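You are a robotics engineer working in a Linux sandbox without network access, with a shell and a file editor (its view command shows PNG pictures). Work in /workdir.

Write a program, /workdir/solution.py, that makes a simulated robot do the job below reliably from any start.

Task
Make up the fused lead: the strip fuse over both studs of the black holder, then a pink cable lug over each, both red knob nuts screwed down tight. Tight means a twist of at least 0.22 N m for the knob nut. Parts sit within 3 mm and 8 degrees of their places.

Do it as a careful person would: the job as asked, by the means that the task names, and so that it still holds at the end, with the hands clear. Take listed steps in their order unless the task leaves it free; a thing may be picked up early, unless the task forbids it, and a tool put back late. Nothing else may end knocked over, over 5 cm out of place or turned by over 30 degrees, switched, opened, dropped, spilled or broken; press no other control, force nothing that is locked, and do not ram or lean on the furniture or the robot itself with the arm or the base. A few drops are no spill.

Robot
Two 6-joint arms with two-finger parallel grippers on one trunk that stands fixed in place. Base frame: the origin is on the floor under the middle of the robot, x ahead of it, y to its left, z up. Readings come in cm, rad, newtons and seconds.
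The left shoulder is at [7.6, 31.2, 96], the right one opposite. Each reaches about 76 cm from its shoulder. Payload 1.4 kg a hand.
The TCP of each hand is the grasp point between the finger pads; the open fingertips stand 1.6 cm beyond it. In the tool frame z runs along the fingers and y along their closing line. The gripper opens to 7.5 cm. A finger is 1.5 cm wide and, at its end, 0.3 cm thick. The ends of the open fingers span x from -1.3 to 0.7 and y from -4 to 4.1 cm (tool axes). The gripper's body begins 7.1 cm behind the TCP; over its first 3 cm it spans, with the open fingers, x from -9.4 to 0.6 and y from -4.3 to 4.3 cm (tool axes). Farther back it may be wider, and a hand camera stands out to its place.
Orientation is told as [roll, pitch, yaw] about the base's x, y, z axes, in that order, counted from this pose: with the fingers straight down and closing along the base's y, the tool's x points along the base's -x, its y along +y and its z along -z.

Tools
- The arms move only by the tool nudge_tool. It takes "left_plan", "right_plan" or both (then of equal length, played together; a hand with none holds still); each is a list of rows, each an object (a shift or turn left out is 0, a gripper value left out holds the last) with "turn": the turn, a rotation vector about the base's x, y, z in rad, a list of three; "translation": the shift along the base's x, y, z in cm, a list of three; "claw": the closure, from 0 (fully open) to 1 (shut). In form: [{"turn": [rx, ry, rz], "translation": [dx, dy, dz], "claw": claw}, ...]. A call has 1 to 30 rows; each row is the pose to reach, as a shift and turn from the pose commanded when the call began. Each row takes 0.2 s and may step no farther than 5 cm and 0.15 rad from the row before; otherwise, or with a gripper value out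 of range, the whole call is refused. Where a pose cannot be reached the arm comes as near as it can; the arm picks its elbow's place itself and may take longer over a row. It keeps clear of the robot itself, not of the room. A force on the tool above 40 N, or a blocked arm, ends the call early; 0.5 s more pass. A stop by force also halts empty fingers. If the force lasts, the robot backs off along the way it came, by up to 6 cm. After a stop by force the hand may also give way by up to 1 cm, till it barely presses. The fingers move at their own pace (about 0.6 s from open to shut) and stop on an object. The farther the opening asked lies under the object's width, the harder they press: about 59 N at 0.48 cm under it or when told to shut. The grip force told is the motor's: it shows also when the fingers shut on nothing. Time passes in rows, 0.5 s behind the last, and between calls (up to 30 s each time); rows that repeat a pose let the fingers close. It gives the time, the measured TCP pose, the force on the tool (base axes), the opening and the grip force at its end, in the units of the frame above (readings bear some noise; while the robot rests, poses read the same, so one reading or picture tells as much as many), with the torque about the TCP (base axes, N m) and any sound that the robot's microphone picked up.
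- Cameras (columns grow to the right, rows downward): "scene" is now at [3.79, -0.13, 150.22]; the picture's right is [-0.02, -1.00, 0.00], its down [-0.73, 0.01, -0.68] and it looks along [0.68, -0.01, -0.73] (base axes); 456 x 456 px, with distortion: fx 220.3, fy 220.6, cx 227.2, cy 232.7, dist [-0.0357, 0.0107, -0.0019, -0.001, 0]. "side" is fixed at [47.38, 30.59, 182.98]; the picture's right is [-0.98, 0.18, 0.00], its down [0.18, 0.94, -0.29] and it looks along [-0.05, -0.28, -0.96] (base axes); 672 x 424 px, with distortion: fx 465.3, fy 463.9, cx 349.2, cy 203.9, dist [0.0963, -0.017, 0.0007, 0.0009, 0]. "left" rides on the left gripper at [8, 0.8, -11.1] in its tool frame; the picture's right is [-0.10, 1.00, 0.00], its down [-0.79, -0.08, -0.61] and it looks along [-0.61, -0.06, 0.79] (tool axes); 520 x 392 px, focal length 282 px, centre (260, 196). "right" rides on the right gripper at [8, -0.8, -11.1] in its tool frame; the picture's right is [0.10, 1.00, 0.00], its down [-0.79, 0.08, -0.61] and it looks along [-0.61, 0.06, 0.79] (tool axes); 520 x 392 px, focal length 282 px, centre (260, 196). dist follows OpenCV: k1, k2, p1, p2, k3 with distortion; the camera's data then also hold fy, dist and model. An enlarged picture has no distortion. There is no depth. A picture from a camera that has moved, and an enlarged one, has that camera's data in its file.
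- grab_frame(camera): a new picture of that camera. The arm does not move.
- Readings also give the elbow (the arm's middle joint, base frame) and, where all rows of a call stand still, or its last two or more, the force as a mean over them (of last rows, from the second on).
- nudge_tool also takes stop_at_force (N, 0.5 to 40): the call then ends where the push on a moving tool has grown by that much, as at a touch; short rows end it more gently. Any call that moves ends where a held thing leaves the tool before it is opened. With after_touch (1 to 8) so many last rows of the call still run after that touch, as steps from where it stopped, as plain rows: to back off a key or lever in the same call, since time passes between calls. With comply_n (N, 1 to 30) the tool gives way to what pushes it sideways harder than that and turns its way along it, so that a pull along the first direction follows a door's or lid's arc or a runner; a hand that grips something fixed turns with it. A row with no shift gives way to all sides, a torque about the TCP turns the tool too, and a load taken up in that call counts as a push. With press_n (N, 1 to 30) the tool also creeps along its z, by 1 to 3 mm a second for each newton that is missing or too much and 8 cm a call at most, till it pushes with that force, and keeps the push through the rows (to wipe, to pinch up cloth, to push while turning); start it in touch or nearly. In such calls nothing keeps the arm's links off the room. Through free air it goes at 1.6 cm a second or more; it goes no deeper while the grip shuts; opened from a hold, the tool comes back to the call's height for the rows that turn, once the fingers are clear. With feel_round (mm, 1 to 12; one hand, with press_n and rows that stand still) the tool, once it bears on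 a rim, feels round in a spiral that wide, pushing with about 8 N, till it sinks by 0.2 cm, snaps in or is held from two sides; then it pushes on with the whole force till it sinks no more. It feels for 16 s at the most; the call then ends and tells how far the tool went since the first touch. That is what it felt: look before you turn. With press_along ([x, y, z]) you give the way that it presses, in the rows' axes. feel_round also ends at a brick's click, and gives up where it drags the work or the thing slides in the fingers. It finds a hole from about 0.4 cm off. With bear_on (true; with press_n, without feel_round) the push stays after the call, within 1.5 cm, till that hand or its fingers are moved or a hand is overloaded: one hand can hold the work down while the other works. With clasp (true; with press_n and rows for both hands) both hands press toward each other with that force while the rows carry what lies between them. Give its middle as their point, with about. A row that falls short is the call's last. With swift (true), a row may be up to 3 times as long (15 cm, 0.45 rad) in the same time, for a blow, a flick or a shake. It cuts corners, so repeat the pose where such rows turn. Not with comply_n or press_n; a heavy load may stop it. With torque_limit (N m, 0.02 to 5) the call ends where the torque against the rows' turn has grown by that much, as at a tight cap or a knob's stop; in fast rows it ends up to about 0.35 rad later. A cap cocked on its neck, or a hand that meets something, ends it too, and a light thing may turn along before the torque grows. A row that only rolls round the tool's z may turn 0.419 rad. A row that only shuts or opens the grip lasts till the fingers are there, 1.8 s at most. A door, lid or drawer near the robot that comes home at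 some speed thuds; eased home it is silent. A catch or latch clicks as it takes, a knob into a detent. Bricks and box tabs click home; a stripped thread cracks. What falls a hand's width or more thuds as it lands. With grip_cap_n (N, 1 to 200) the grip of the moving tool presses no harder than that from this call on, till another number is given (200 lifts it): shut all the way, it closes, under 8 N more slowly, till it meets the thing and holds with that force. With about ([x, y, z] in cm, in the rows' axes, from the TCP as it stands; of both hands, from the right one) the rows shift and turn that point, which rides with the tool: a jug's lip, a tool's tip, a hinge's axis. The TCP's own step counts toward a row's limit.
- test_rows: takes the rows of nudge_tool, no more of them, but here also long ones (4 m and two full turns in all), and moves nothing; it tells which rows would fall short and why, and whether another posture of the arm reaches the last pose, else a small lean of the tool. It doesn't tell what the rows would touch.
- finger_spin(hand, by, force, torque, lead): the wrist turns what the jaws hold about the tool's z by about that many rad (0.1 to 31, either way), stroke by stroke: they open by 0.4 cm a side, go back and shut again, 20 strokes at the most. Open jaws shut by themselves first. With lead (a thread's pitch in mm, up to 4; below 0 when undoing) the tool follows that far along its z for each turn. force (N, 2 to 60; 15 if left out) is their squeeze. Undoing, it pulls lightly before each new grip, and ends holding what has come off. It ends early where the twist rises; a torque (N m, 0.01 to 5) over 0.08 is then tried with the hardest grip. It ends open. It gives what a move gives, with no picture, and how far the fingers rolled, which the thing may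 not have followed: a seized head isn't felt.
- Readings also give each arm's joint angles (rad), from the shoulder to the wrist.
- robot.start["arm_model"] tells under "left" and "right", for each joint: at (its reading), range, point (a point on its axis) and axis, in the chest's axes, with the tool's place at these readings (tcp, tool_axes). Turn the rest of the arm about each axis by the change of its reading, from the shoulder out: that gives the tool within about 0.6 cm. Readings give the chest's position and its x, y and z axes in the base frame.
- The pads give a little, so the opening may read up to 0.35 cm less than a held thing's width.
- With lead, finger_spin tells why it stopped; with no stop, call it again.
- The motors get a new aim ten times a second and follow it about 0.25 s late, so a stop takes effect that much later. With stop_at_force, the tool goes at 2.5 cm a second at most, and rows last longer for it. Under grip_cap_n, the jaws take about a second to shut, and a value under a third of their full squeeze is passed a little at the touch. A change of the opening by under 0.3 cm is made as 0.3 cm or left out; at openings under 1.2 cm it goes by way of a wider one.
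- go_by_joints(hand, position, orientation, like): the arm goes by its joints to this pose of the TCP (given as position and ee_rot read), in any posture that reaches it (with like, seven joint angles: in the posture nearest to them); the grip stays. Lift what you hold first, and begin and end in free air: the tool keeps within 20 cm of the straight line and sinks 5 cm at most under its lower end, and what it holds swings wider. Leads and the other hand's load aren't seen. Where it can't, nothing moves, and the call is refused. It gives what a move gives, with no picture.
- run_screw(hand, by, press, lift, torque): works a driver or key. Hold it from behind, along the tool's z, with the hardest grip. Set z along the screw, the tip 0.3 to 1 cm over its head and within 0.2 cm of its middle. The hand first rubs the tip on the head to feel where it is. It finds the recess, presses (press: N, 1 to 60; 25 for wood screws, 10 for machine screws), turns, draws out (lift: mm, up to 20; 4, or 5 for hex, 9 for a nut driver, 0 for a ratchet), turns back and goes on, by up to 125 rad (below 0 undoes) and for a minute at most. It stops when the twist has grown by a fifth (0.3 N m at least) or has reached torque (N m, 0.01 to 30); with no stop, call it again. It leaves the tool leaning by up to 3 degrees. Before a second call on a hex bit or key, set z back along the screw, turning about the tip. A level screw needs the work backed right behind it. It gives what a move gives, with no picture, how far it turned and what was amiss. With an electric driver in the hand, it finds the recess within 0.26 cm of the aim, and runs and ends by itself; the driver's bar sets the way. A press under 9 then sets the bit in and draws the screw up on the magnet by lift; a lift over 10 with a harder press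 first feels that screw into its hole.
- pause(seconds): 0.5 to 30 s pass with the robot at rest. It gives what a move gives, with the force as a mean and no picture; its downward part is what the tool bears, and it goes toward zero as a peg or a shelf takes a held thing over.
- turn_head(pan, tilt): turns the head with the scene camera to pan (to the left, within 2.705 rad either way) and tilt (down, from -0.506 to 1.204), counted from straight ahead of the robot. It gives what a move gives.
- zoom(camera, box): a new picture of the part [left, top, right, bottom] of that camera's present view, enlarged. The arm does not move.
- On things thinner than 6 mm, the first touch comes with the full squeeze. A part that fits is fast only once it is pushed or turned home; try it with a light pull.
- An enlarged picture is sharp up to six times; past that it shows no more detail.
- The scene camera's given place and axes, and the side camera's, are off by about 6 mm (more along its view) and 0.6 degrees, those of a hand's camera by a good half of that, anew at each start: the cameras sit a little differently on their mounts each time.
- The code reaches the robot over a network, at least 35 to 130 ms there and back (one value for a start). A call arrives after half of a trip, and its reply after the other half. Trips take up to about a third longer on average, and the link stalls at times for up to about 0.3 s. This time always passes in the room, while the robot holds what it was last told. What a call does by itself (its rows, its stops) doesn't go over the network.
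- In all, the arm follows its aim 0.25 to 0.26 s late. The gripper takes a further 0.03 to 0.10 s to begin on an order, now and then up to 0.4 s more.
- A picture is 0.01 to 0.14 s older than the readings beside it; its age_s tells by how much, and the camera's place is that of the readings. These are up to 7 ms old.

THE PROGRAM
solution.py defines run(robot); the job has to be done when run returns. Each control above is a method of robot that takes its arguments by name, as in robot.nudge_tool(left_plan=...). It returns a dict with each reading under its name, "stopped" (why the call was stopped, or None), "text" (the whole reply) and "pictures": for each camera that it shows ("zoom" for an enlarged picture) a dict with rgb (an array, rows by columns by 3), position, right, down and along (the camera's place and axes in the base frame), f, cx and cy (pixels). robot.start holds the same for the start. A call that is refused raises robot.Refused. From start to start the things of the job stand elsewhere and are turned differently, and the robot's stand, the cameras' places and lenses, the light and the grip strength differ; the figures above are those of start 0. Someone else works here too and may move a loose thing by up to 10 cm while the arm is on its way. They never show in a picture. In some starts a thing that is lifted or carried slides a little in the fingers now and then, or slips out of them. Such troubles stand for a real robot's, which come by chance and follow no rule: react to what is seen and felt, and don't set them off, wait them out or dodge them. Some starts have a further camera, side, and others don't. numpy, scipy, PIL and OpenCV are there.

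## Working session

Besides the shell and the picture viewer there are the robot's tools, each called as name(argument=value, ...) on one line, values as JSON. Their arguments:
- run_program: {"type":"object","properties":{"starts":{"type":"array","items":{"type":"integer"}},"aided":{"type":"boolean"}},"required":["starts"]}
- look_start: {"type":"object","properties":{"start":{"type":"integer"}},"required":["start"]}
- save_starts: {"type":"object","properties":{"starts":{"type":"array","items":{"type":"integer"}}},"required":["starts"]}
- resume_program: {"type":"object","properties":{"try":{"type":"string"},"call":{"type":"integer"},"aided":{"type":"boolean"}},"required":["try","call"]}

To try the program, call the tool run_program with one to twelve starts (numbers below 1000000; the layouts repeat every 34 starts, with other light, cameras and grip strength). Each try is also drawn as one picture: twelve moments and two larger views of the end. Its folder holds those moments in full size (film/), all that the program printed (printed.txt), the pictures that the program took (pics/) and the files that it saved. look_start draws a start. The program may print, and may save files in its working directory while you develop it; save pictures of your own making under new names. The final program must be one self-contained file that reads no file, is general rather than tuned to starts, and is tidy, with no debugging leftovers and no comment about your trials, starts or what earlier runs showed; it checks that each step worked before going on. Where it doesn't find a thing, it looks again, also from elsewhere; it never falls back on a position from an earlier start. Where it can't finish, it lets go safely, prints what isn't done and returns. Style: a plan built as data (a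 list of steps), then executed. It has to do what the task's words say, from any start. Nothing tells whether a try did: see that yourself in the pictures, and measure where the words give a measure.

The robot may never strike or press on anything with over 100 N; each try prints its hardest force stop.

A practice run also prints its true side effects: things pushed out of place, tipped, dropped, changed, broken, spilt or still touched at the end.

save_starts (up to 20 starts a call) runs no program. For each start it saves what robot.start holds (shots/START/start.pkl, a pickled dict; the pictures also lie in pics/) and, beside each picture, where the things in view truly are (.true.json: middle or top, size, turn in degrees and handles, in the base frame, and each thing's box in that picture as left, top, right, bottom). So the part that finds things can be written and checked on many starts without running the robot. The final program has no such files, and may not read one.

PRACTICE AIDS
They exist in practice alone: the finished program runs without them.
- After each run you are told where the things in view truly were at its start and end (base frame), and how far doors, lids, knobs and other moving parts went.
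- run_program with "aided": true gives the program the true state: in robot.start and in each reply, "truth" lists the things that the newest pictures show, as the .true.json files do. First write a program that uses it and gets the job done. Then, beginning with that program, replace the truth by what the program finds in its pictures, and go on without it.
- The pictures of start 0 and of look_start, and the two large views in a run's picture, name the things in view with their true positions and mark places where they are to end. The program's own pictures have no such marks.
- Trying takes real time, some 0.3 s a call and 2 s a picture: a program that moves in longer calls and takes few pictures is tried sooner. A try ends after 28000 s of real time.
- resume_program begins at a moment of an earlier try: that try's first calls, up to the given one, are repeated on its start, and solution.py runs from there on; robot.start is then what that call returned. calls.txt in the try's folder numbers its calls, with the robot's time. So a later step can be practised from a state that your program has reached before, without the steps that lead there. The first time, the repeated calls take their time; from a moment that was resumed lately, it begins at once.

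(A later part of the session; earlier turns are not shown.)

```bash
cd /workdir && cat src/36_kinds* src/80_job* src/75_screwing*
```

```text
# ---------------------------------------------------------------- the kinds of part, and how each is gripped

def turns(axis, degrees):
    return [rot(a * DEG * axis) for a in degrees]


def products(outer, inner):
    return [A @ B for A in outer for B in inner]


def grips(point, closing, approach, pitches, depth, shrink=0.0):
    """Tool poses, pitched about the closing line, whose fingertips reach so deep past a point."""
    found = []
    for R, pitch in zip(turns(closing, pitches), pitches):
        way = R @ approach
        past = depth - shrink * abs(math.sin(pitch * DEG))
        found.append(pose(np.c_[np.cross(closing, way), closing, way], point + (past - FINGER_TIP) * way))
    return found


@dataclass(eq=False)
class Kind:
    name: str
    sides: tuple        # its seats: 1 is the left stud, -1 the right one, 0 both
    shape: Shape
    cue: int
    thickness: float    # how much of its colour makes a spot worth a closer look
    core: np.ndarray    # the middle of the coloured body
    radius: float       # how far the part reaches from there
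    order: int          # its symmetry about z
    postures: list      # how it may lie
    falls: list         # how it may be let go, and how it then comes to lie
    widths: tuple       # the least and the most that the jaws read on it
    grips: list         # tool poses in its frame, each with the cost of fitting the part from it

    def __post_init__(self):
        self.spins = np.array([pose(R) for R in turns(Z, np.arange(self.order) * 360 / self.order)])
        self.tools = np.array([tool for tools, _ in self.grips for tool in tools])
        self.fit_costs = np.array([cost for tools, cost in self.grips for _ in tools])
        self.body = next(block.points for block in self.shape.blocks if block.cue == self.cue)
        self.opening = self.widths[1] + 1.0

    def differ(self, A, B):
        """Whether two poses are more than small variants of each other."""
        spin = abs(wrap(heading((A[:3, :3].T @ B[:3, :3])[:, 0]), 2 * math.pi / self.order))
        return angle_between(A[:3, 2], B[:3, 2]) > 0.4 or spin > 0.25


def falls(axis, pairs):
    return [turns(axis, pair) for pair in pairs]


NEVER = math.inf
PITCHES = range(-40, 31, 10)
FUSE_CORE, LUG_CORE, NUT_CORE, BUSH_CORE = np.array([(0, 0, 0.6), (3.02, 0, SLEEVE_Z), (0, 0, 1.78), (0, 0, 0.35)])

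FUSES = Kind(
    "fuse", (0,), FUSE, LIGHT, 0.55, FUSE_CORE, 4.4, 2,
    postures=products(turns(Z, range(0, 360, 12)), turns(Y, (0, 90, 180))),
    falls=falls(Y, [(0, 0), (40, 0), (90, 90), (130, 90)]), widths=(1.0, 3.0),
    grips=[(grips(FUSE_CORE, Y, -Z, PITCHES, 0.25, 0.5), 0.0), (grips(FUSE_CORE, X, -Z, PITCHES, 0.4, 0.4), 0.6),
           (grips(FUSE_CORE, X, Z, PITCHES, 0.3, 0.4), NEVER)]
    + [(grips(FUSE_CORE - 0.07 * Z, side * Z, X, PITCHES, 0.4, 0.4), NEVER) for side in (1, -1)])

LUGS = Kind(
    "lug", (1, -1), LUG, PINK, 0.3, LUG_CORE, 4.2, 1,
    postures=products(turns(Z, range(0, 360, 12)), turns(X, (0, 35, -35, 70, -70, 110, -110, 140, -140, 180))),
    falls=falls(X, [(0, 0)] + [(s * a, s * b) for a, b in ((20, 0), (38, 0), (80, 110), (110, 110)) for s in (1, -1)]),
    widths=(0.95, 1.45),
    grips=[(grips(LUG_CORE, side * R[:, 1], -R[:, 2], PITCHES, 0.42, 0.3), cost)
           for R in turns(X, range(0, 360, 12)) for side, cost in ((1, 0.0), (-1, 8.0))])

NUTS = Kind(
    "nut", (1, -1), NUT, RED, 0.3, NUT_CORE, 2.0, 6,
    postures=products(turns(Z, (0, 20, 40)), turns(X, (0, 180)))
    + products(turns(Z, range(0, 360, 15)), turns(X, (63, 90))),
    falls=falls(X, [(0, 0), (12, 0), (90, 90), (102, 90)]), widths=(1.4, 3.0),
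    grips=[(grips(NUT_CORE, R[:, 1], -Z, [pitch], 0.45), cost if abs(pitch) < 40 else NEVER)
           for R, cost in zip(turns(Z, (0, 30)), (0.0, 0.5)) for pitch in range(-180, 180, 9)]
    + [(grips(BUSH_CORE, R[:, 1], -Z, range(90, 127, 9), 0.4), NEVER) for R in turns(Z, (0, 30))])


# ---------------------------------------------------------------- the job

# How a part may be turned when it is put on, with costs. A lug goes on askew: along the holder it would
# rock on the holder's end, and its cable could lift the ring off the stud. Turned to the left, it is
# kept by that end from being dragged round by its nut.
SEAT_YAWS = {FUSES: {0: 0.0}, NUTS: {0: 0.0, 20: 0.0, 40: 0.0},
             LUGS: {-80: 1.0, -65: 0.8, -50: 0.7, -30: 2.7, 0: 3.8, 30: 2.3, 50: 0.0, 65: 0.1, 80: 0.3}}
SWING_AIM, SWING_LIMIT = 3.5 * DEG, 6 * DEG    # how far a lug may point off the holder's line, before and after clamping


class Job:
    """The steps. Each works toward a goal, which counts as reached only once it has been seen or felt."""

    def __init__(self, robot):
        self.scene = Scene(robot)
        self.marks = set()
        self.threads = {side: Thread() for side in NUTS.sides}
        self.overshoot, self.rounds, self.regrips = {}, Counter(), Counter()

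    @property
    def reached(self):
        return self.marks | set(self.scene.seated)

    def prepare(self):
        self.clear_hands()
        self.scene.locate_holder()
        for arm in self.scene.arms:
            self.scene.calibrate(arm)
            arm.park()
        self.marks.add("ready")

    def in_the_way(self, part, kind, side):
        """Whether a loose part lies where the fuse or a lug has to go, or on the fuse."""
        scene, points = self.scene, part.points
        if kind is LUGS:
            return within(points, scene.holder, (-2.4, 2.4, *sorted([side, 7.3 * side]))).any()
        fuses = [other for other in scene.loose if other.kind is FUSES]
        return kind is FUSES and part.kind is not FUSES and (
            within(points, scene.holder, (-2.4, 2.4, -7.3, 7.3)).any()
            or any(within(points, fuse.pose, (-1.5, 1.5, -4.4, 4.4)).any() for fuse in fuses))

    def cable_cost(self, lug, seat, others):
        """A cost for what a lug's cable would lie on, and for a bent end that would catch behind the pallet."""
        cable = apply(seat @ inv(lug.pose), lug.cable)
        back, along = (inv(self.scene.holder) @ seat)[:2, 0]
        lead = apply(inv(seat), cable[-1])[1] * np.sign(along) * (back > 0)
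        under = [part for part in others if np.linalg.norm((part.points[:, None] - cable)[..., :2], axis=2).min() < 2.3]
        return (5.0 * len(under) + np.clip(lead - 3, 0, 6) + max(0.0, PLATE_EDGE + 5 - cable[:, 0].min())
                + 0.4 * max(0.0, apply(inv(self.scene.holder), cable)[:, 0].max() - 16))

    def move_for(self, part, sides, may_fit):
        scene, kind = self.scene, part.kind
        others = [other for other in scene.loose if other is not part]
        seats = [(scene.seat(kind, side, yaw * DEG), cost) for side in sides for yaw, cost in SEAT_YAWS[kind].items()]
        seats = [(seat, cost + (self.cable_cost(part, seat, others) if kind is LUGS else 0.0)) for seat, cost in seats]
        return plan_move(part, seats, scene.arms, scene.obstacles(others), scene.obstacles(), scene.holder,
                         may_fit, 2.0 + self.regrips[kind])

    def next_move(self, kind, side):
        """Clears the way first; of the parts that could be fitted, one that is in the way goes first."""
        scene = self.scene
        hindering = [part for part in scene.loose if self.in_the_way(part, kind, side)]
        moves = [self.move_for(part, [side], True) for part in scene.loose if part.kind is kind]
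        move = min(filter(None, moves), key=lambda m: m.cost - 3 * any(m.part is p for p in hindering), default=None)
        for part in hindering:
            if not move or part is not move.part:
                aside = self.move_for(part, scene.free_sides(part.kind), False)
                if aside:
                    return aside, False
        if not move:
            raise Trouble(f"no {kind.name} is to be seen within reach")
        return move, True

    def go_to_part(self, kind, side):
        """Brings a hand over the part that has to be moved next; returns the move as it looks from there."""
        move, may_fit = self.next_move(kind, side)
        for _ in range(4):
            part = move.part
            with move.arm.attempt(move.tool):
                approach(self.scene, move)
            move = self.move_for(part, [side] if may_fit else self.scene.free_sides(part.kind), may_fit)
            if not move:
                raise Trouble(f"the {part.kind.name} lies out of reach")
            if move.arm.is_over(move.tool):
                return move
        raise Trouble("the part looks different each time")

    def fit(self, kind, side):
        """Makes one move toward getting a part onto its seat."""
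        scene = self.scene
        scene.survey()
        if kind is LUGS and (NUTS, side) in scene.seated:
            return self.unscrew(side)
        for part in scene.loose:
            if part.kind is kind is not NUTS and scene.at_stud(part, side):
                with suppress(Trouble):
                    scene.inspect(part, side)
                scene.park()
        if (kind, side) in scene.seated:
            return
        if not any(part.kind is kind for part in scene.loose):
            scene.search(kind)
        move = self.go_to_part(kind, side)
        with move.arm.attempt(move.tool):
            carry_out(scene, move, side)
        if move.fits and kind is NUTS:
            self.threads[side] = Thread(strokes=1)
            self.marks -= {("down", side), ("straight", side), ("tight", side)}
            scene.swing(side)
        elif move.fits:
            with move.arm.attempt(move.goal @ move.grip):
                scene.check_seat(move.arm, kind, side, move.goal)
        else:
            self.regrips[move.part.kind] += 1

    def unscrew(self, side):
        """Frees a nut that has no lug under it; it is then moved aside like any loose part."""
        with Screwing(self.scene, side, self.threads[side]) as screwing:
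            screwing.ease(int(self.threads[side].strokes) + 4)
        del self.scene.seated[NUTS, side]

    def run_down(self, side):
        """Screws a nut all the way down; it drags its lug round on the way, so it is eased again by one stroke."""
        self.scene.survey()
        with Screwing(self.scene, side, self.threads[side]) as screwing:
            screwing.screw_down()
            screwing.ease()
        self.marks.add(("down", side))

    def ease(self, side):
        with Screwing(self.scene, side, self.threads[side]) as screwing:
            screwing.ease()

    def straighten(self, side):
        """Leads the lug back once; the cable gives, so the hand aims beyond by what was missing the last time."""
        swing = self.scene.swing(side)
        if abs(swing) < SWING_AIM:
            return self.marks.add(("straight", side))
        if side in self.overshoot and abs(swing) < 4 * SWING_LIMIT:
            self.overshoot[side] = float(np.clip(self.overshoot[side] - 0.8 * swing, -0.3, 0.3))
        elif side in self.overshoot:    # the sleeve needs more play to get over the holder's end
            self.ease(side)
        if not swing_lug(self.scene, side, self.overshoot.setdefault(side, 0.0) - swing - math.copysign(0.05, swing)):
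            del self.overshoot[side]
            self.ease(side)

    def tighten(self, side):
        """Gives the nut its twist; if that has turned the lug, the lug is to be set straight again."""
        scene = self.scene
        scene.swing(side)
        with Screwing(scene, side, self.threads[side]) as screwing:
            screwing.screw_down()
        if abs(scene.swing(side)) > SWING_LIMIT and ("straight", side) in self.marks and self.rounds[side] < 2:
            self.rounds[side] += 1
            self.marks -= {("down", side), ("straight", side)}
        elif scene.nut_height(side) > 0.25:
            raise Trouble("the nut is not down")
        else:
            self.marks.add(("tight", side))

    def check(self):
        self.scene.survey()
        self.marks.add("checked")

    def clear_hands(self):
        """Lets go close over the bench, lifts the hands off the work and stands them aside."""
        scene = self.scene
        for arm in scene.arms:
            if arm.holds and scene.ground and arm.tool[2, 3] > CARRY_LEVEL - 5:
                with suppress(Trouble):
                    floor = scene.obstacles().fixed.widened(3).height(arm.tool[:3, 3])
                    arm.slide(shift(min(0.0, floor + 4 - arm.tool[2, 3]) * Z), 1.0)
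            if arm.tool[2, 3] < CARRY_LEVEL - 2:
                with suppress(Trouble):
                    arm.set_gap(max(arm.gap, min(arm.gap + 1.3, NUTS.opening)), grip_cap_n=200)
                with suppress(Trouble):
                    arm.withdraw(4)
            with suppress(Trouble):
                arm.park()
            with suppress(Trouble):
                arm.resync()


@dataclass(frozen=True)
class Step:
    name: str
    goal: object
    action: object
    arguments: tuple = ()
    needed: bool = True    # whether the job has to stop if the goal is not reached


PLAN = [
    Step("find the holder and calibrate the hands", "ready", Job.prepare),
    Step("put the fuse over both studs", (FUSES, 0), Job.fit, (FUSES, 0)),
    Step("put a lug over the left stud", (LUGS, 1), Job.fit, (LUGS, 1)),
    Step("put a lug over the right stud", (LUGS, -1), Job.fit, (LUGS, -1)),
    Step("start a nut on the left stud", (NUTS, 1), Job.fit, (NUTS, 1)),
    Step("start a nut on the right stud", (NUTS, -1), Job.fit, (NUTS, -1)),
    Step("run the left nut down", ("down", 1), Job.run_down, (1,)),
    Step("set the left lug straight", ("straight", 1), Job.straighten, (1,), needed=False),
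    Step("run the right nut down", ("down", -1), Job.run_down, (-1,)),
    Step("set the right lug straight", ("straight", -1), Job.straighten, (-1,), needed=False),
    Step("tighten the left nut", ("tight", 1), Job.tighten, (1,)),
    Step("tighten the right nut", ("tight", -1), Job.tighten, (-1,)),
    Step("check the lead with the hands clear", "checked", Job.check),
]
PATIENCE = 16    # attempts at a step; one that fails as an earlier one did counts for more


def run(robot):
    job, attempts, troubles = Job(robot), Counter(), Counter()
    while True:
        undone = [step for step in PLAN if step.goal not in job.reached]
        step = next((step for step in undone if step.needed or attempts[step] < PATIENCE), None)
        if step is None or attempts[step] >= PATIENCE:
            break
        attempts[step] += 1
        try:
            step.action(job, *step.arguments)
        except Trouble as trouble:
            print(f"Trying to {step.name}: {trouble}.")
            attempts[step] += troubles[step, str(trouble)]
            troubles[step, str(trouble)] += 1
            job.clear_hands()
    if undone:
        job.clear_hands()
    print("Not done: " + "; ".join(step.name for step in undone) + "." if undone else "The fused lead is made up.")
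# ---------------------------------------------------------------- screwing down

STROKE, PITCH = 60 * DEG, 0.125
THREAD_STROKES = round((SEAT_LEVELS[NUTS] - TIGHT_LEVEL) / PITCH * 2 * math.pi / STROKE)
SQUEEZE, TIGHT_TWIST = 40, 0.38    # N on the knob; N m beyond what the wrist shows while the nut runs free
SCREW_GRIPS = np.array(grips(NUT_CORE, Y, -Z, range(-48, 33, 4), 0.42, 0.45))


@dataclass
class Thread:
    """What is known of a nut's way down its stud."""
    strokes: float = 0.0
    free_twists: list = field(default_factory=list)

    @property
    def height(self):
        """Of the nut over the level at which it is tight."""
        return max(0.0, THREAD_STROKES - self.strokes) * PITCH * STROKE / (2 * math.pi)


class Screwing:
    """A hand round a knob, which turns it a sixth of a turn at a time."""

    def __init__(self, scene, side, thread):
        self.scene, self.side, self.thread, self.stud = scene, side, thread, scene.stud(side)
        self.angle, self.drift = 0.0, np.zeros(3)
        self.arm, self.low_tool = self.choose_grip()

    def choose_grip(self):
        """The best hand, and its pose on the tight knob at the start of a stroke."""
        scene = self.scene
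        uprights = np.array([pose(R, self.stud + (TIGHT_LEVEL + 0.2) * Z) for R in turns(Z, range(0, 360, 15))])
        tools, obstacles = uprights[:, None] @ SCREW_GRIPS, scene.obstacles(without=scene.seated[NUTS, self.side])
        costs = tool_costs(scene.arms, tools, obstacles, hand_points(2.5, NUTS.opening))[0]
        if (LUGS, self.side) in scene.seated:    # the fingers keep off its sleeve
            costs += 0.6 * (tools[..., :3, 1] @ scene.seated[LUGS, self.side].pose[:3, 0]) ** 2
        costs = np.maximum.reduce([np.roll(costs, k, 1) for k in range(5)])
        a, s, k = np.unravel_index(costs.argmin(), costs.shape)
        if costs[a, s, k] == NEVER:
            raise Trouble("no hand can turn the nut")
        return scene.arms[a], shift(-0.2 * Z) @ tools[s, k]

    @property
    def tool(self):
        return shift(self.thread.height * Z) @ self.low_tool

    def centre_on_nut(self):
        """Corrects the hand's pose by a picture of the nut, which is known to be on the stud."""
        arm, nut = self.arm, pose(np.eye(3), self.stud + (TIGHT_LEVEL + self.thread.height) * Z)
        patch = Patch(arm.look(apply(nut, NUT_CORE), 4), apply(nut, NUT_CORE), NUTS.radius + 1.2)
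        starts = [(0, patch.slide(NUTS, nut @ pose(R))[1]) for R in turns(Z, (0, 20, 40))]
        seen = best_fit(NUTS, patch, starts, (0.3, 0.3, 0.3, 0.02, 0.02, 0.2))
        if seen.trust < RECOGNISED:
            raise Trouble(f"the {arm.hand} camera does not show the nut")
        arm.correct(shift(apply(nut, NUT_CORE) - seen.core) @ arm.tool)

    def __enter__(self):
        arm = self.arm
        self.scene.park(but=arm)
        with arm.attempt(self.tool):
            arm.travel(shift(4.5 * Z) @ self.tool, gap=NUTS.opening + 0.8, rest=3)
            with suppress(Trouble):
                self.scene.register(arm, doubt=1.2)
            arm.settle(shift(2.5 * Z) @ self.tool, tries=2)
            self.centre_on_nut()
            if arm.reach_for(self.tool) > 0.5:
                raise Trouble("the fingers do not go round the knob")
        return self

    def __exit__(self, failure, *_):
        if failure:
            self.arm.failures.append(self.tool)
        else:
            self.arm.set_gap(NUTS.opening, grip_cap_n=200)
            self.arm.slide(shift(4.5 * Z), 0.8)

    def turn_knob(self, angle, squeeze=None):
        """Turns to an angle of the stroke, gripping first if a squeeze is given; returns the twist."""
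        grip = {"gap": 0, "grip_cap_n": squeeze} if squeeze else {}
        self.arm.orbit(self.tool, self.stud, self.angle, angle, **grip)
        if abs(self.arm.gap - 2 * KNOB_RADIUS) > 0.4:
            raise Trouble("the fingers have lost the knob")
        self.thread.strokes += (self.angle - angle) / STROKE
        self.angle = angle
        return float(self.arm.sensor("wrist_torque")[2])

    def move_open(self, angle):
        if angle != self.angle:
            self.arm.orbit(shift(self.drift) @ self.tool, self.stud + self.drift, self.angle, angle, gap=NUTS.opening)
            wanted = turn(angle * Z, self.stud) @ self.tool
            self.drift = np.clip(self.drift + 0.6 * (wanted[:3, 3] - self.arm.tool[:3, 3]), -0.8, 0.8)
            self.angle = angle

    def stroke(self, steps):
        """Grips anew and turns on in so many steps; stops and returns True where the twist is reached."""
        self.move_open(0.0)
        twists = self.thread.free_twists
        for angle in np.linspace(0, -STROKE, steps + 1)[1:]:
            twist = self.turn_knob(angle, None if self.angle else SQUEEZE)
            if twist - np.clip(np.median(twists or [0.2]), 0.05, 0.2) > TIGHT_TWIST:
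                return True
            twists.append(twist)
        return False

    def screw_down(self):
        """Turns till the nut is tight: in whole strokes at first, in short steps near the thread's end."""
        if not any(self.stroke(1 if self.thread.strokes < THREAD_STROKES - 5 else 4) for _ in range(THREAD_STROKES + 15)):
            raise Trouble("the nut does not get tight")
        if self.thread.strokes < THREAD_STROKES * 0.6:
            self.ease(min(6, int(self.thread.strokes) + 2))
            raise Trouble("the nut binds before it is down")

    def ease(self, strokes=1):
        for _ in range(strokes):
            self.move_open(-STROKE)
            self.turn_knob(0.0, 200)


def fork_poses(stud, headings, down, sign):
    """Tool poses that point one way and straddle a cable as it swings round its stud."""
    cables = np.c_[np.cos(headings), np.sin(headings), 0 * headings]
    return [pose(np.c_[np.cross(closing, down), closing, down], stud + 6.5 * cable + 3.1 * Z + (0.9 - FINGER_TIP) * down)
            for cable, closing in zip(cables, sign * unit(np.cross(down, cables)))]


def swing_lug(scene, side, angle):
    """Leads the cable round the stud between the open fingers, as far toward an angle as a hand can.

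    Returns False if the lug holds the hand back.
    """
    lug, stud = scene.seated[LUGS, side], scene.stud(side)
    downs = [-R[:, 2] for R in [np.eye(3)] + products(turns(Z, range(0, 360, 30)), turns(Y, range(10, 51, 10)))]
    for share in (1, 0.5, 0.25):
        headings = heading(lug.core - stud) + np.linspace(0, share * angle, 3 + int(abs(share * angle) / 0.15))
        paths = np.array([fork_poses(stud, headings, down, sign) for down in downs for sign in (1, -1)])
        costs = tool_costs(scene.arms, paths, scene.obstacles(without=lug), hand_points(1.1, 3.0))[0].max(2)
        a, k = np.unravel_index(costs.argmin(), costs.shape)
        if costs[a, k] < NEVER:
            break
    else:
        raise Trouble("no hand can reach the cable")
    arm, path = scene.arms[a], paths[k]
    scene.park(but=arm)
    with arm.attempt(path[0]):
        arm.travel(backed_off(path[0], 4), gap=3.0, rest=3)
        with suppress(Trouble):
            scene.register(arm, doubt=1.2)
        if arm.reach_for(path[0]) > 0.6:
            raise Trouble("the fingers do not go round the cable")
        arm.set_gap(2 * CABLE_RADIUS + 0.3)
        for leg in np.stack([path[:-1], path[1:]], 1):
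            arm.follow(leg)
            yields = norm((arm.tool - leg[-1])[:2, 3]) < 1.6
            if not yields:
                arm.slide(arm.tool @ inv(arm.aimed))
                break
    arm.set_gap(3.0)
    arm.withdraw(5)
    return yields
```

```bash
cd /workdir && cat src/60_scene* ; cat dev/log.py; cat dev/ev.sh; cat mk.sh
```

```text
# ---------------------------------------------------------------- what is where

TRUSTED = 0.68      # of a part that is found without a hint
RECOGNISED = 0.5    # of a part that is found where it was expected
LUG_LEVEL = PAD_TOP + FUSE_TAB
SEAT_LEVELS = {FUSES: PAD_TOP, LUGS: LUG_LEVEL, NUTS: STUD_TOP - 0.3}
LUG_TIPS = ((8, 0.1), (8, 0.6), (18, 0.3), (18, 0.8), (20, 1.4), (28, 2.0))    # degrees, and the ring's lift
TIGHT_LEVEL = 2.8    # of the underside of a nut that is down


class Scene:
    """The holder, the parts that sit on it, and the loose ones."""

    def __init__(self, robot):
        self.link = Link(robot)
        self.head = Head(self.link)
        self.arms = [Arm(self.link, hand) for hand in ("left", "right")]
        self.holder = self.ground = None
        self.seated = {}    # (kind, side) -> Part
        self.loose = []

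    def seat(self, kind, side, yaw=0.0):
        outward = side * math.pi / 2 if kind is LUGS else 0.0
        return self.holder @ pose(rot((outward + yaw) * Z), (0, side * STUD_Y, SEAT_LEVELS[kind]))

    def yaw_of(self, lug, side):
        """How far a lug is turned from pointing along the holder."""
        return wrap(heading(lug[:3, 0]) - heading(self.seat(LUGS, side)[:3, 0]))

    def stud(self, side):
        return apply(self.holder, side * STUD_Y * Y)

    def free_sides(self, kind):
        return [side for side in kind.sides if (kind, side) not in self.seated]

    def seated_parts(self, kind):
        return [part for part in self.seated.values() if part.kind is kind]

    def at_stud(self, part, side):
        """Whether a part shows about where it would on its stud; one picture tells little of its height."""
        level = PALLET_TOP + SEAT_LEVELS[part.kind] + part.kind.core[2]
        out = (along_sight(part.eye, part.core, level) - self.stud(side)) * (1, 1, 0)
        if part.kind is LUGS:
            return abs(norm(out) - LUG_CORE[0]) < 0.9 and abs(wrap(heading(out) - heading(part.pose[:3, 0]), math.pi)) < 0.45
        return norm(out) < 1.3

    def off_seat(self, part, side):
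        """The way from the stud to the part's hole, for the worse of two, and how high the part is over its seat."""
        seat = self.seat(part.kind, side)
        holes = apply(part.pose, [STUD_Y * Y, -STUD_Y * Y] if part.kind is FUSES else [np.zeros(3)])
        studs = apply(self.holder, [STUD_Y * Y, -STUD_Y * Y] if part.kind is FUSES else [side * STUD_Y * Y])
        misses = [min(((hole - stud) * (1, 1, 0) for stud in studs), key=norm) for hole in holes]
        return max(misses, key=norm), float(holes[:, 2].max() - seat[2, 3])

    def obstacles(self, loose=(), without=None):
        fixed = self.ground.with_parts([part for part in self.seated.values() if part is not without])
        farthest = max([apply(inv(self.holder), part.core)[0] for part in self.loose], default=0.0)
        for start, top in ((max(BENCH_TOOLS, farthest + 3), 3.6), (max(BENCH_TOOLS + 9, farthest + 7), 12.0)):
            fixed.add(apply(self.holder, at_height(rectangle(start, 60, -70, 70), top)))
        return Obstacles(fixed, loose)

    def park(self, but=None):
        for arm in self.arms:
            if arm is not but:
                arm.park()

    def overview(self):
        self.park()
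        return [self.head.look((38, y, PALLET_TOP), 29) for y in (25, -27)]

    def locate_holder(self):
        for tilt in (1.05, 0.8, 1.2):
            self.head.aim(tilt)
            for guess in holder_guesses(self.overview()):
                fit = fit_shape(HOLDER, guess, [self.head.look(guess[:3, 3], 11)], 0.6, (1, 1, 0.01, 0.001, 0.001, 0.1))
                if fit.match > 0.33:
                    self.holder = pose(rot(heading(fit.pose[:3, 0]) * Z), (*fit.pose[:2, 3], PALLET_TOP))
                    self.ground = fixture(self.holder)
                    return
        raise Trouble("the holder is not to be seen")

    def calibrate(self, arm):
        """Finds how the hand's camera sits by its picture of the fingers, then the hand's pose by the holder."""
        tries = []
        for place in ((-11, 12 * arm.side, 10), (-12, 22 * arm.side, 10), (-13, 0, 10)):
            arm.travel(vantage(arm, apply(self.holder, place), 0.0, 46), gap=5, rest=4)
            view = arm.look(apply(arm.tool, Z), 3.5)
            view.cover = []
            fit = fit_shape(fingers_shape(arm.gap), arm.tool, [view], 0.6, (0.3, 0.3, 0.3, 0.005, 0.005, 0.005))
            tries.append((fit.match, inv(fit.pose) @ view.camera))
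            if fit.match > 0.45:
                break
        arm.mount = max(tries, key=lambda found: found[0])[1]
        for pitch, place in ((-0.15, (-3, 2 * arm.side, 11)), (0, (-2, 0, 14))):
            arm.travel(vantage(arm, apply(self.holder, place), pitch, 46), gap=FULL_GAP, rest=4)
            fit = find_holder(arm.look(), self.holder, 3.6)
            if fit.match > 0.3:
                return arm.correct(self.holder @ inv(fit.pose) @ arm.tool)
        raise Trouble(f"the {arm.hand} camera does not show the holder")

    def register(self, arm, carried=None, doubt=0.3):
        """Corrects the hand's pose by a picture of the holder, and returns that picture."""
        view = arm.look(apply(self.holder, (0, 0, 2)), 8)
        fingers = fingers_shape(arm.gap)
        view.cover = [(fingers, arm.tool)] + [(part.kind.shape, part.pose) for part in self.seated.values()]
        view.cover += [(carried[0].shape, arm.tool @ carried[1])] if carried else []
        fit = find_holder(view, self.holder, doubt)
        if fit.match < 0.48:
            fit = max(fit, find_holder(view, self.holder, 3.0), key=lambda found: found.match + 0.02 * (found is fit))
        if fit.match < 0.25 or fit.shown < 15:
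            raise Trouble(f"the {arm.hand} camera does not show the holder")
        correction = self.holder @ inv(fit.pose)
        arm.correct(correction @ arm.tool)
        view.camera = correction @ view.camera
        view.cover = [(fingers, arm.tool)]
        return view

    def close_up(self, kind, look, point, guesses=(), doubt=2.0):
        """The part of this kind that is nearest to a point, by an enlarged picture."""
        view = look(point, kind.radius + doubt)
        expected, parts = view.project(point), []
        for pixel in sorted(spots(kind, view, view.scale(point)), key=lambda spot: norm(spot - expected))[:2] + [expected]:
            parts.append(identify(kind, view, pixel, self.ground, guesses))
            if parts[-1].trust > TRUSTED:
                break
        return max(parts, key=lambda part: part.trust)

    def collect(self, kind, views, look, scale, known=()):
        """The parts of a kind that these pictures show besides the known ones, each checked in a close-up."""
        if len(known) >= len(kind.sides):
            return []
        guesses = [self.seated[kind, side].pose if (kind, side) in self.seated else self.seat(kind, side)
                   for side in kind.sides]
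        rough = [identify(kind, view, pixel, self.ground, guesses, 2)
                 for view in views for pixel in spots(kind, view, scale)
                 if within(view.on_level(pixel, PALLET_TOP + 1), self.holder, WORK_AREA)]
        parts = list(known)
        for guess in sorted(rough, key=lambda part: -part.trust):
            if guess.trust > RECOGNISED and len(parts) < len(kind.sides) and is_new(guess, parts):
                part = self.close_up(kind, look, guess.core, guesses)
                if part.trust > TRUSTED and is_new(part, parts, 2.5 if known else 1.2):
                    parts.append(part)
        return parts[len(known):]

    def search(self, kind):
        """Looks with the hands' cameras till they show a loose part that the scene camera does not."""
        known = [part for part in self.loose if part.kind is kind] + self.seated_parts(kind)
        for (x, y), arm in itertools.product(((25, 2), (25, 24), (38, 10), (36, 38)), self.arms):
            place = np.array([x, y * arm.side, 97.0])
            way = rot(heading(place - BASES[arm.hand]) * Z) @ rot(0.3 * Y) @ DOWN
            arm.travel(pose(way, place), gap=FULL_GAP, rest=3)
            view = arm.look()
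            found = self.collect(kind, [view], arm.look, view.f / 30, known)
            found = self.loose_nuts(found) if kind is NUTS else found
            arm.park()
            if found:
                self.loose += found
                return

    def survey(self):
        """Finds the loose parts afresh; raises Trouble if one of them has come off its seat."""
        views, before = self.overview(), set(self.seated)
        for side in LUGS.sides:
            if (LUGS, side) in self.seated:
                self.look_at_stud(side)
        self.loose = [] if self.seated_parts(LUGS) else self.loose_fuse_or_lugs(FUSES, views)
        self.loose += self.loose_fuse_or_lugs(LUGS, views)
        self.loose += self.loose_nuts(self.collect(NUTS, views, self.head.look, 7, self.seated_parts(NUTS)))
        dark = from_above(views, DARK, PALLET_TOP + CABLE_RADIUS)
        for part in self.loose + self.seated_parts(LUGS):
            if part.kind is LUGS:
                part.cable = trace_cable(part.pose, dark, self.ground)
        if before - set(self.seated):
            raise Trouble("a part has left its seat")

    def loose_fuse_or_lugs(self, kind, views):
        """The loose parts of a kind; if there are too many, the seated one that shows least has left its seat."""
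        sides = [side for side in kind.sides if (kind, side) in self.seated]
        parts = self.collect(kind, views, self.head.look, 7)
        loose = [part for part in parts if not any(self.at_stud(part, side) for side in sides)]
        sides.sort(key=lambda side: any(self.at_stud(part, side) for part in parts) + self.seated[kind, side].trust)
        for side in sides[:max(0, len(loose) + len(sides) - len(kind.sides))]:
            del self.seated[kind, side]
        return loose

    def loose_nuts(self, nuts):
        """A nut over a lug may be on the thread, where it would take the holder along if it were picked."""
        sides = [side for side in LUGS.sides if {(LUGS, side), (NUTS, side)} & set(self.seated)]
        return [nut for nut in nuts if not any(self.at_stud(nut, side) for side in sides)]

    def look_at_stud(self, side):
        """Notes by the scene camera whether a nut is on a stud, and how the lug under it is turned."""
        middle = self.stud(side) + 3.5 * Z
        view = self.head.look(middle, 7)
        starts = [(0, shift(-drop * Z) @ self.seat(NUTS, side, yaw * DEG)) for drop in (0, 0.4, 0.8) for yaw in (0, 30)]
        nut = best_fit(NUTS, Patch(view, middle, 3), starts, (0.01, 0.1, 0.4, 0.01, 0.01, 0.2), 0.15)
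        if nut.trust < RECOGNISED:
            self.seated.pop((NUTS, side), None)
            return
        self.seated[NUTS, side] = nut
        view.cover += [(NUT, part.pose) for part in self.seated_parts(NUTS)]
        patch, play = Patch(view, middle, 5.5), max(0.0, self.nut_height(side))
        poses = [shift((0.12 + 0.6 * play) * Z) @ self.seat(LUGS, side, yaw) @ turn(0.2 * play * Y)
                 for yaw in np.arange(-150, 151, 4) * DEG]
        start = max(poses, key=lambda T: patch.overlap(LUGS, T))
        self.seated[LUGS, side] = best_fit(LUGS, patch, [(0, start)], (0.02, 0.02, 0.02, 0.01, 0.01, 0.2), 0.15)

    def nut_height(self, side):
        return float(self.seated[NUTS, side].pose[2, 3] - PALLET_TOP - TIGHT_LEVEL)

    def swing(self, side):
        """Looks how far the lug under a nut is turned from pointing along the holder."""
        self.park()
        self.look_at_stud(side)
        if (NUTS, side) not in self.seated:
            raise Trouble("the nut is not on its stud")
        return self.yaw_of(self.seated[LUGS, side].pose, side)

    def check_seat(self, arm, kind, side, last_seen):
        """Looks with a hand's camera whether the fuse or a lug is over its studs, and notes it if so."""
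        seat = self.seat(kind, side, self.yaw_of(last_seen, side) if kind is LUGS else 0.0)
        view, guesses = self.register(arm, (kind, inv(arm.tool) @ seat)), [seat]
        patch = Patch(view, apply(seat, kind.core), kind.radius + 1.2)
        if kind is LUGS:    # the cable's weight tips it up
            guesses = [seat @ pose(rot(yaw * DEG * Z) @ rot(pitch * DEG * Y) @ rot(roll * DEG * X), lift * Z)
                       for yaw, (pitch, lift), roll in itertools.product(range(-24, 25, 8), LUG_TIPS, (-18, 0, 18))]
        starts = [(0, T) for T in sorted(guesses, key=lambda T: -patch.overlap(kind, T))[:6]]
        part = best_fit(kind, patch, starts, (0.2, 0.2, 0.4, 0.1, 0.1, 0.2))
        miss, above = self.off_seat(part, side)
        if part.trust < RECOGNISED or norm(miss) > 0.7 or above > (1.2 if kind is LUGS else 0.7) or tilt_of(part.pose) > 0.6:
            raise Trouble(f"the {kind.name} is not on its seat")
        part.place(shift(-miss) @ part.pose)
        self.seated[kind, side] = part

    def inspect(self, part, side):
        """Brings the nearer hand's camera over a part that may be on its seat."""
        arm = min(self.arms, key=lambda arm: norm(self.stud(side) - BASES[arm.hand]))
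        arm.travel(vantage(arm, self.stud(side) + 8.5 * Z, -0.1, 48), gap=5.5, rest=3)
        self.register(arm, doubt=1.2)
        self.check_seat(arm, part.kind, side, part.pose)


def vantage(arm, point, pitch, reach):
    """A tool pose from which the hand's camera looks out over a point; it stays within a reach of the arm's base."""
    out = (point - BASES[arm.hand]) * (1, 1, 0)
    return pose(rot(heading(out) * Z) @ rot(pitch * Y) @ DOWN, point - unit(out) * max(0.0, norm(out) - reach))


def is_new(part, parts, distance=1.2):
    return all(norm((part.core - other.core)[:2]) > distance for other in parts)


# ---- DEV ONLY: logging round the real program
import pickle, time, functools, traceback
np.set_printoptions(precision=2,suppress=True,linewidth=200)
DBG={'n':0,'calls':0,'depth':0,'t':0.0,'truth':{},'snap':True}
LOGF=open('log.txt','w')
def log(*a):
    print(f"{DBG['calls']:4d} {DBG['t']:6.0f} "+'  '*DBG['depth']+' '.join(str(x) for x in a),file=LOGF,flush=True)
def p6(T): return f"{T[:3,3]} y{heading(T[:3,0])/DEG:.0f} t{tilt_of(T)/DEG:.0f}"
def ptool(T): return f"{T[:3,3]} lean{angle_between(T[:3,2],-Z)/DEG:.0f} side{math.asin(T[2,1])/DEG:.0f} x{heading(-T[:3,0])/DEG:.0f}{'cam' if T[2,0]<0 else 'body'}"
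def snap(name,view,items=()):
    DBG['n']+=1
    if DBG['snap']:
        im=view.rgb[...,::-1].copy()
        for sh,T in items:
            for p in contour(sh,T,view)[2]: cv2.circle(im,tuple(int(round(v*16)) for v in p),8,(0,255,0),-1,cv2.LINE_AA,4)
        cv2.imwrite(f"d{DBG['n']:03d}_{name}.jpg",im,[cv2.IMWRITE_JPEG_QUALITY,85])
        pickle.dump(dict(png=cv2.imencode('.jpg',view.rgb,[cv2.IMWRITE_JPEG_QUALITY,98,cv2.IMWRITE_JPEG_SAMPLING_FACTOR,cv2.IMWRITE_JPEG_SAMPLING_FACTOR_444])[1],f=view.f,cx=view.middle[0]+.5,cy=view.middle[1]+.5,camera=view.camera,poses=[i[1] for i in items],
             cover=[({id(HOLDER):'HOLDER',id(FUSE):'FUSE',id(LUG):'LUG',id(NUT):'NUT',id(ROBOT_PLATE):'ROBOT_PLATE'}.get(id(c[0]),getattr(c[0],'gap',None)),c[1]) for c in view.cover]),open(f"d{DBG['n']:03d}_{name}.pkl",'wb'))
    return f"d{DBG['n']:03d}"
_fs=fingers_shape
def fingers_shape(gap):
    s=_fs(gap); s.gap=gap; return s
def things(reply):
    t=reply.get('truth')
    if isinstance(t,dict):
        t=[x for v in t.values() for x in (v['things'] if isinstance(v,dict) else v if isinstance(v,list) else [])]
    return t or []
NAMES={'strip fuse':'F','crimped ring lug':'L','knob nut':'N','strip fuse holder':'H'}
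def truth(link):
    if 'truth' not in link.robot.start: return
    seen=[]
    for t in things(link.latest_any):
        if t['name'] in NAMES:
            s=f"{NAMES[t['name']]}{t['centre']}y{t['yaw']:.0f}t{t['tilt']}".replace(' ','')
            if s not in seen: seen.append(s)
    log('truth',*seen)
_call=Link.call
def _counted(self,control,**k):
    DBG['calls']+=1
    try: r=_call(self,control,**k)
    except Trouble as t: log('REFUSED',t); raise
    DBG['t']=r.get('time',DBG['t']); DBG['link']=self
    if things(r): self.latest_any=r
    if r.get('stopped') or any('out of reach' in key for key in r): log('STOP',control,r['stopped'],[ (key,r[key]) for key in r if 'out of reach' in key])
    if 'sound' in r['text'].lower() or 'thud' in r['text']: log('SOUND',[l for l in r['text'].splitlines() if 'sound' in l.lower() or 'thud' in l])
    return r
Link.call=_counted; Link.latest_any={}
def traced(owner,name,before=None,after=None):
    f=owner.get(name) if isinstance(owner,dict) else getattr(owner,name,None)
    if f is None: return
    @functools.wraps(f)
    def g(*a,**k):
        if before: log(name,before(*a,**k)); DBG['depth']+=1
        try: r=f(*a,**k)
        except Trouble as t:
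            if not getattr(t,'logged',0): log('TROUBLE in',name,':',t); t.logged=1
            raise
        finally:
            if before: DBG['depth']-=1
        if after:
            s=after(r,*a,**k)
            if s is not None: log(name,'->',s)
        return r
    if isinstance(owner,dict): owner[name]=g
    else: setattr(owner,name,g)
G=globals()
def ppart(p): return 'None' if p is None else f"{p.kind.name} {p6(p.pose)} tr{p.trust:.2f}"
def pmove(m): return 'None' if not m else f"{m.part.kind.name} {m.arm.hand} from {ptool(m.part.pose@m.grip)} {'FIT' if m.fits else 'REST'} {ptool(m.goal@m.grip)} c{m.cost:.1f}"
traced(G,'best_fit',after=lambda r,kind,patch,*a,**k: None if DBG.get('quiet') else snap(kind.name,patch.view,[(kind.shape,r.pose)])+' '+ppart(r)+err(r))
traced(G,'find_holder',after=lambda r,view,guess,doubt: snap('holder',view,[(HOLDER,r.pose)])+f" m{r.match:.2f} shown{r.shown:.0f} d{r.pose[:3,3]-guess[:3,3]} {np.degrees(rotvec(r.pose@inv(guess)))}")
_identify=identify
def identify(kind,view,pixel,ground,guesses=(),finalists=4):
    DBG['quiet']=finalists<4
    try: return _identify(kind,view,pixel,ground,guesses,finalists)
    finally: DBG['quiet']=False
traced(Scene,'calibrate',lambda s,a:a.hand,lambda r,s,a:f"slant{np.degrees(a.slant)} off{a.offset} mount{a.mount[:3,3]}")
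traced(Scene,'locate_holder',after=lambda r,s:p6(s.holder))
def _sv(r,s,*a):
    truth(s.link); return f"loose {[p.kind.name for p in s.loose]} seated {[(k.name,sd) for k,sd in s.seated]}"
traced(Scene,'survey',lambda s,*a:'',_sv)
traced(Scene,'search',lambda s,k,*a:k.name)
def _cs(r,s,a,k,side,*x,**kw):
    truth(s.link); return 'ok' 
traced(Scene,'check_seat',lambda s,a,k,side,*x,**kw:f"{k.name} {side}",_cs)
traced(Scene,'off_seat',after=lambda r,*a:np.r_[r[0][:2],r[1]] if DBG['depth']>1 else None)
traced(Job,'next_move',after=lambda r,*a:pmove(r[0] if isinstance(r,tuple) else r))
traced(G,'approach',lambda s,m:pmove(m),lambda r,s,m:f'skew {m.part.skew}')
traced(Job,'go_to_part',after=lambda r,*a:pmove(r))
traced(Arm,'reach_for',after=lambda r,*a:f'short {r:.2f}')
traced(G,'pick',lambda *a:'',lambda r,*a:f"gap {r.arm.gap} f {r.arm.sensor('gripper_force')}")
CENTRE={'fuse':(0,0,.55),'lug':(1.744,0,.625),'nut':(0,0,1.2)}
def err(part):
    link=DBG['link']; sc=DBG.get('scene'); c=apply(part.pose,CENTRE[part.kind.name])
    for t in things(link.latest_any)+things(link.robot.start):
        if t['name']=='strip fuse holder': DBG['off']=np.r_[sc.holder[:2,3]-t['centre'][:2],0]
    ts=[t for t in things(link.latest_any) if NAMES.get(t['name'])==part.kind.name[0].upper()]
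    if not ts or 'off' not in DBG: return ''
    t=min(ts,key=lambda t:norm(c-DBG['off']-t['centre']))
    return f" ERR{c-DBG['off']-t['centre']} true y{t['yaw']:.0f} t{t['tilt']}"
traced(Load,'measure',after=lambda r,l,*a,**k:f"gap {l.arm.gap} slip {apply(l.grip@l.held,l.kind.core)-l.kind.core} {np.degrees(rotvec(l.grip@l.held))}")
traced(Load,'release',lambda l,*a:''); traced(Load,'lay_down',lambda l,*a:'')
traced(G,'line_up',lambda *a:''); traced(G,'put_on',lambda *a:'')
traced(Arm,'settle',after=lambda r,a,goal,*x,**k:f"{a.hand} miss {a.tool[:3,3]-goal[:3,3]} {gap_between(a.tool,goal)[1]/DEG:.1f}")
traced(Screwing,'choose_grip',after=lambda r,*a:f"{r[0].hand} {ptool(r[1])}")
traced(Screwing,'__enter__',lambda *a:''); traced(Screwing,'ease',lambda s,n=1:n)
def _tk(r,s,angle,sq=None):
    s.tw=getattr(s,'tw',[])+[f"{r:.2f}"]; s.gg=s.arm.gap
    if angle==0: return f"back {r} gap{s.arm.gap}"
traced(Screwing,'turn_knob',after=_tk)
def _st(r,s,n):
    t=' '.join(s.tw[-n:]) if not r else ' '.join(s.tw[-6:]); return f"{'TIGHT' if r else ''} gap{s.gg} tw {t} n{s.thread.strokes:.2f} drift{s.drift}"
traced(Screwing,'stroke',after=_st)
traced(Scene,'swing',after=lambda r,s,side:(truth(s.link),f"{side} {r/DEG:.1f} nut height {s.nut_height(side):.2f}")[1])
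traced(Scene,'inspect',lambda s,k,side:k.kind.name)
traced(G,'swing_lug',lambda s,side,a:f"{a/DEG:.0f}")
traced(Arm,'follow',after=lambda r,a,tools,gap=None,**k:f"{a.hand} {ptool(tools[0])} .. {ptool(tools[-1])} miss {a.tool[:3,3]-tools[-1][:3,3]} gap{a.gap}" if a.gap<2 else None)
for n in('prepare','fit','run_down','tighten','straighten','clear_hands','check'): traced(Job,n,lambda j,*a,**k:[getattr(x,'name',x) for x in a])
def _register():
    import sys,types
    m=sys.modules['devmod']=types.ModuleType('devmod')
    for k,v in list(globals().items()):
        if isinstance(v,type) and ('run_path' in v.__module__ or v.__module__ in('devmod',__name__)):
            v.__module__='devmod'; setattr(m,k,v)
SHARED={'FUSES':FUSES,'LUGS':LUGS,'NUTS':NUTS}
class _P(pickle.Pickler):
    def persistent_id(self,o): return next((k for k,v in SHARED.items() if v is o),None)
class _U(pickle.Unpickler):
    def persistent_load(self,k): return SHARED[k]
def ckpt(job):
    _register(); link=job.scene.link; SHARED['robot']=link.robot
    _P(open(f"ckpt_{DBG['calls']}.pkl",'wb')).dump(job); log('CKPT')
def unckpt(path,robot):
    _register(); SHARED['robot']=robot; return _U(open(path,'rb')).load()
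RESUME=None
def _step(f):
    def g(job,*a,**k):
        DBG['scene']=job.scene; ckpt(job); return f(job,*a,**k)
    return g
for n in('fit','run_down','tighten','straighten'): setattr(Job,n,_step(getattr(Job,n)))
import dataclasses
PLAN=[dataclasses.replace(s,action=getattr(Job,s.action.__name__)) for s in PLAN]
import os
if os.getcwd().split('start')[-1].isdigit() and 1000<=int(os.getcwd().split('start')[-1])<3000: PLAN=PLAN[:6]
_run=run
def run(robot):
    t0=time.time()
    if RESUME:
        job=unckpt(f"/workdir/runs/{RESUME[0]}/ckpt_{RESUME[1]}.pkl",robot); DBG['calls']=RESUME[1]; G['Job']=lambda robot:job
    try: _run(robot)
    finally:
        if 'truth' in robot.start and 'link' in DBG: truth(DBG['link'])
        print(f"[calls {DBG['calls']} time {DBG['t']:.0f} real {time.time()-t0:.0f}]")
#!/bin/sh
# ev.sh run from to [pattern]
P=${4:-'TROUBLE|STOP|REFUSED|SOUND|fit \[|go_to_part|truth|pick ->|swing|run_down|tighten|TIGHT|follow'}
awk -v a=${2:-0} -v b=${3:-99999} '$1>=a && $1<=b' /workdir/runs/$1/log.txt | grep -E "$P" | sed -E 's/^ *([0-9]+) +[0-9]+ +/\1 /; s/  +/ /g; s/\[ /[/g; s/ ?[FH]\[[^]]*\]y-?[0-9]+t[0-9]+//g; s/best_fit -> //; s/go_to_part -> //; s/([0-9]\.[0-9])[0-9]([] ])/\1\2/g' | cut -c1-${W:-190}
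#!/bin/sh
# usage: mk.sh [dev files...]  -> solution.py
cd /workdir; cat src/[0-8]*.py "$@" > solution.py
```

```bash
cd /workdir && W=200 dev/ev.sh 036_start150 0 99999 | head -120
```

```text
19 fit ['fuse', 0]
26 truth L[47.9,22.7,78.7]y-90t116 L[20.4,-6.2,80.0]y92t0 N[30.7,-17.3,80.6]y-20t0 N[29.5,16.1,80.6]y-106t0
28 fuse right from [41.3 -22.2 82.0] lean2 side0 x89body FIT [38.9 -2.9 83.4] lean0 side0 x89cam c0.0
37 pick -> gap 2.2 f 57.1
60 truth L[47.9,22.7,78.7]y-90t116 L[20.4,-6.2,80.0]y92t0 N[30.7,-17.3,80.6]y-20t0 N[29.5,16.1,80.6]y-106t0
60 fit ['lug', 1]
68 truth L[47.9,22.7,78.7]y-90t116 L[20.4,-6.2,80.0]y92t0 N[30.7,-17.3,80.6]y-20t0 N[29.5,16.1,80.6]y-106t0
70 lug right from [21.5 -4.8 81.4] lean19 side18 x91cam FIT [36.3 1.5 83.8 ] lean12 side12 x154body c1.7
79 pick -> gap 1.1 f 57.2
352 TROUBLE in put_on : the lug does not go over the stud
364 fit ['lug', 1]
370 truth L[47.9,22.7,78.7]y-90t116 L[12.8,-16.1,86.2]y79t0 N[30.7,-17.3,80.6]y-20t0 N[29.5,16.1,80.6]y-106t0
372 lug left from [49.4 21.9 79.8] lean8 side-8 x89body REST [28.1 9.1 81.4] lean2 side-2 x-90body c10.1
381 pick -> gap 1.2 f 56.9
390 fit ['lug', 1]
397 truth L[26.8,7.4,80.1]y91t116 L[12.8,-16.1,86.2]y79t0 N[30.7,-17.3,80.6]y-20t0 N[29.5,16.1,80.6]y-106t0
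400 lug left from [29.0 9.5 81.6] lean37 side-36 x-86cam REST [30.0 8.7 81.7 ] lean47 side46 x-67cam c11.6
409 pick -> gap 0.0 f 41.3
409 TROUBLE in fit : the left hand does not hold the lug
415 fit ['lug', 1]
421 truth L[26.0,7.4,80.1]y89t116 L[12.8,-16.1,86.2]y79t0 N[30.7,-17.3,80.6]y-20t0 N[29.5,16.1,80.6]y-106t0
430 TROUBLE in go_to_part : the part looks different each time
435 fit ['lug', 1]
441 truth L[26.0,7.4,80.1]y89t116 L[12.8,-16.1,86.2]y79t0 N[30.7,-17.3,80.6]y-20t0 N[29.5,16.1,80.6]y-106t0
448 lug left from [28.6 10.0 81.6] lean53 side-47 x-71cam REST [29.8 -6.1 81.7] lean44 side34 x-108cam c12.0
457 pick -> gap 0.0 f 44.1
457 TROUBLE in fit : the left hand does not hold the lug
462 fit ['lug', 1]
468 truth L[25.5,7.5,80.1]y86t116 L[12.8,-16.1,86.2]y79t0 N[30.7,-17.3,80.6]y-20t0 N[29.5,16.1,80.6]y-106t0
476 lug left from [27.2 9.2 81.5] lean14 side-14 x-97body REST [28.1 9.1 81.4] lean2 side-2 x-90body c11.7
487 pick -> gap 1.1 f 57.6
495 fit ['lug', 1]
502 truth L[26.9,7.2,80.1]y92t116 L[12.8,-16.1,86.2]y79t0 N[30.7,-17.3,80.6]y-20t0 N[29.5,16.1,80.6]y-106t0
505 lug left from [29.0 9.2 81.6] lean37 side-36 x-86cam REST [29.9 -3.2 81.6] lean47 side46 x-67cam c14.1
514 pick -> gap 0.0 f 43.9
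514 TROUBLE in fit : the left hand does not hold the lug
520 fit ['lug', 1]
526 truth L[25.7,7.3,80.1]y88t116 L[12.8,-16.1,86.2]y79t0 N[30.7,-17.3,80.6]y-20t0 N[29.5,16.1,80.6]y-106t0
529 lug right from [28.6 7.9 81.6] lean50 side42 x66cam REST [30.5 7.9 81.7] lean44 side-34 x138cam c11.7
542 pick -> gap 0.0 f 39.8
542 TROUBLE in fit : the right hand does not hold the lug
548 fit ['lug', 1]
554 truth L[25.5,7.3,80.1]y88t116 L[12.8,-16.1,86.2]y79t0 N[30.7,-17.3,80.6]y-20t0 N[29.5,16.1,80.6]y-106t0
568 lug left from [27.3 9.0 81.5] lean13 side-13 x-96body REST [28.1 9.1 81.4] lean2 side-2 x-90body c13.7
577 pick -> gap 1.2 f 56.9
585 fit ['lug', 1]
592 truth L[26.8,7.4,80.1]y91t116 L[12.8,-16.1,86.2]y79t0 N[30.7,-17.3,80.6]y-20t0 N[29.5,16.1,80.6]y-106t0
601 TROUBLE in go_to_part : the part looks different each time
606 fit ['lug', 1]
612 truth L[26.8,7.4,80.1]y91t116 L[12.8,-16.1,86.2]y79t0 N[30.7,-17.3,80.6]y-20t0 N[29.5,16.1,80.6]y-106t0
621 TROUBLE in go_to_part : the part looks different each time
628 truth L[26.8,7.4,80.1]y91t116 L[12.8,-16.1,86.2]y79t0 N[30.7,-17.3,80.6]y-20t0 N[29.5,16.1,80.6]y-106t0
```

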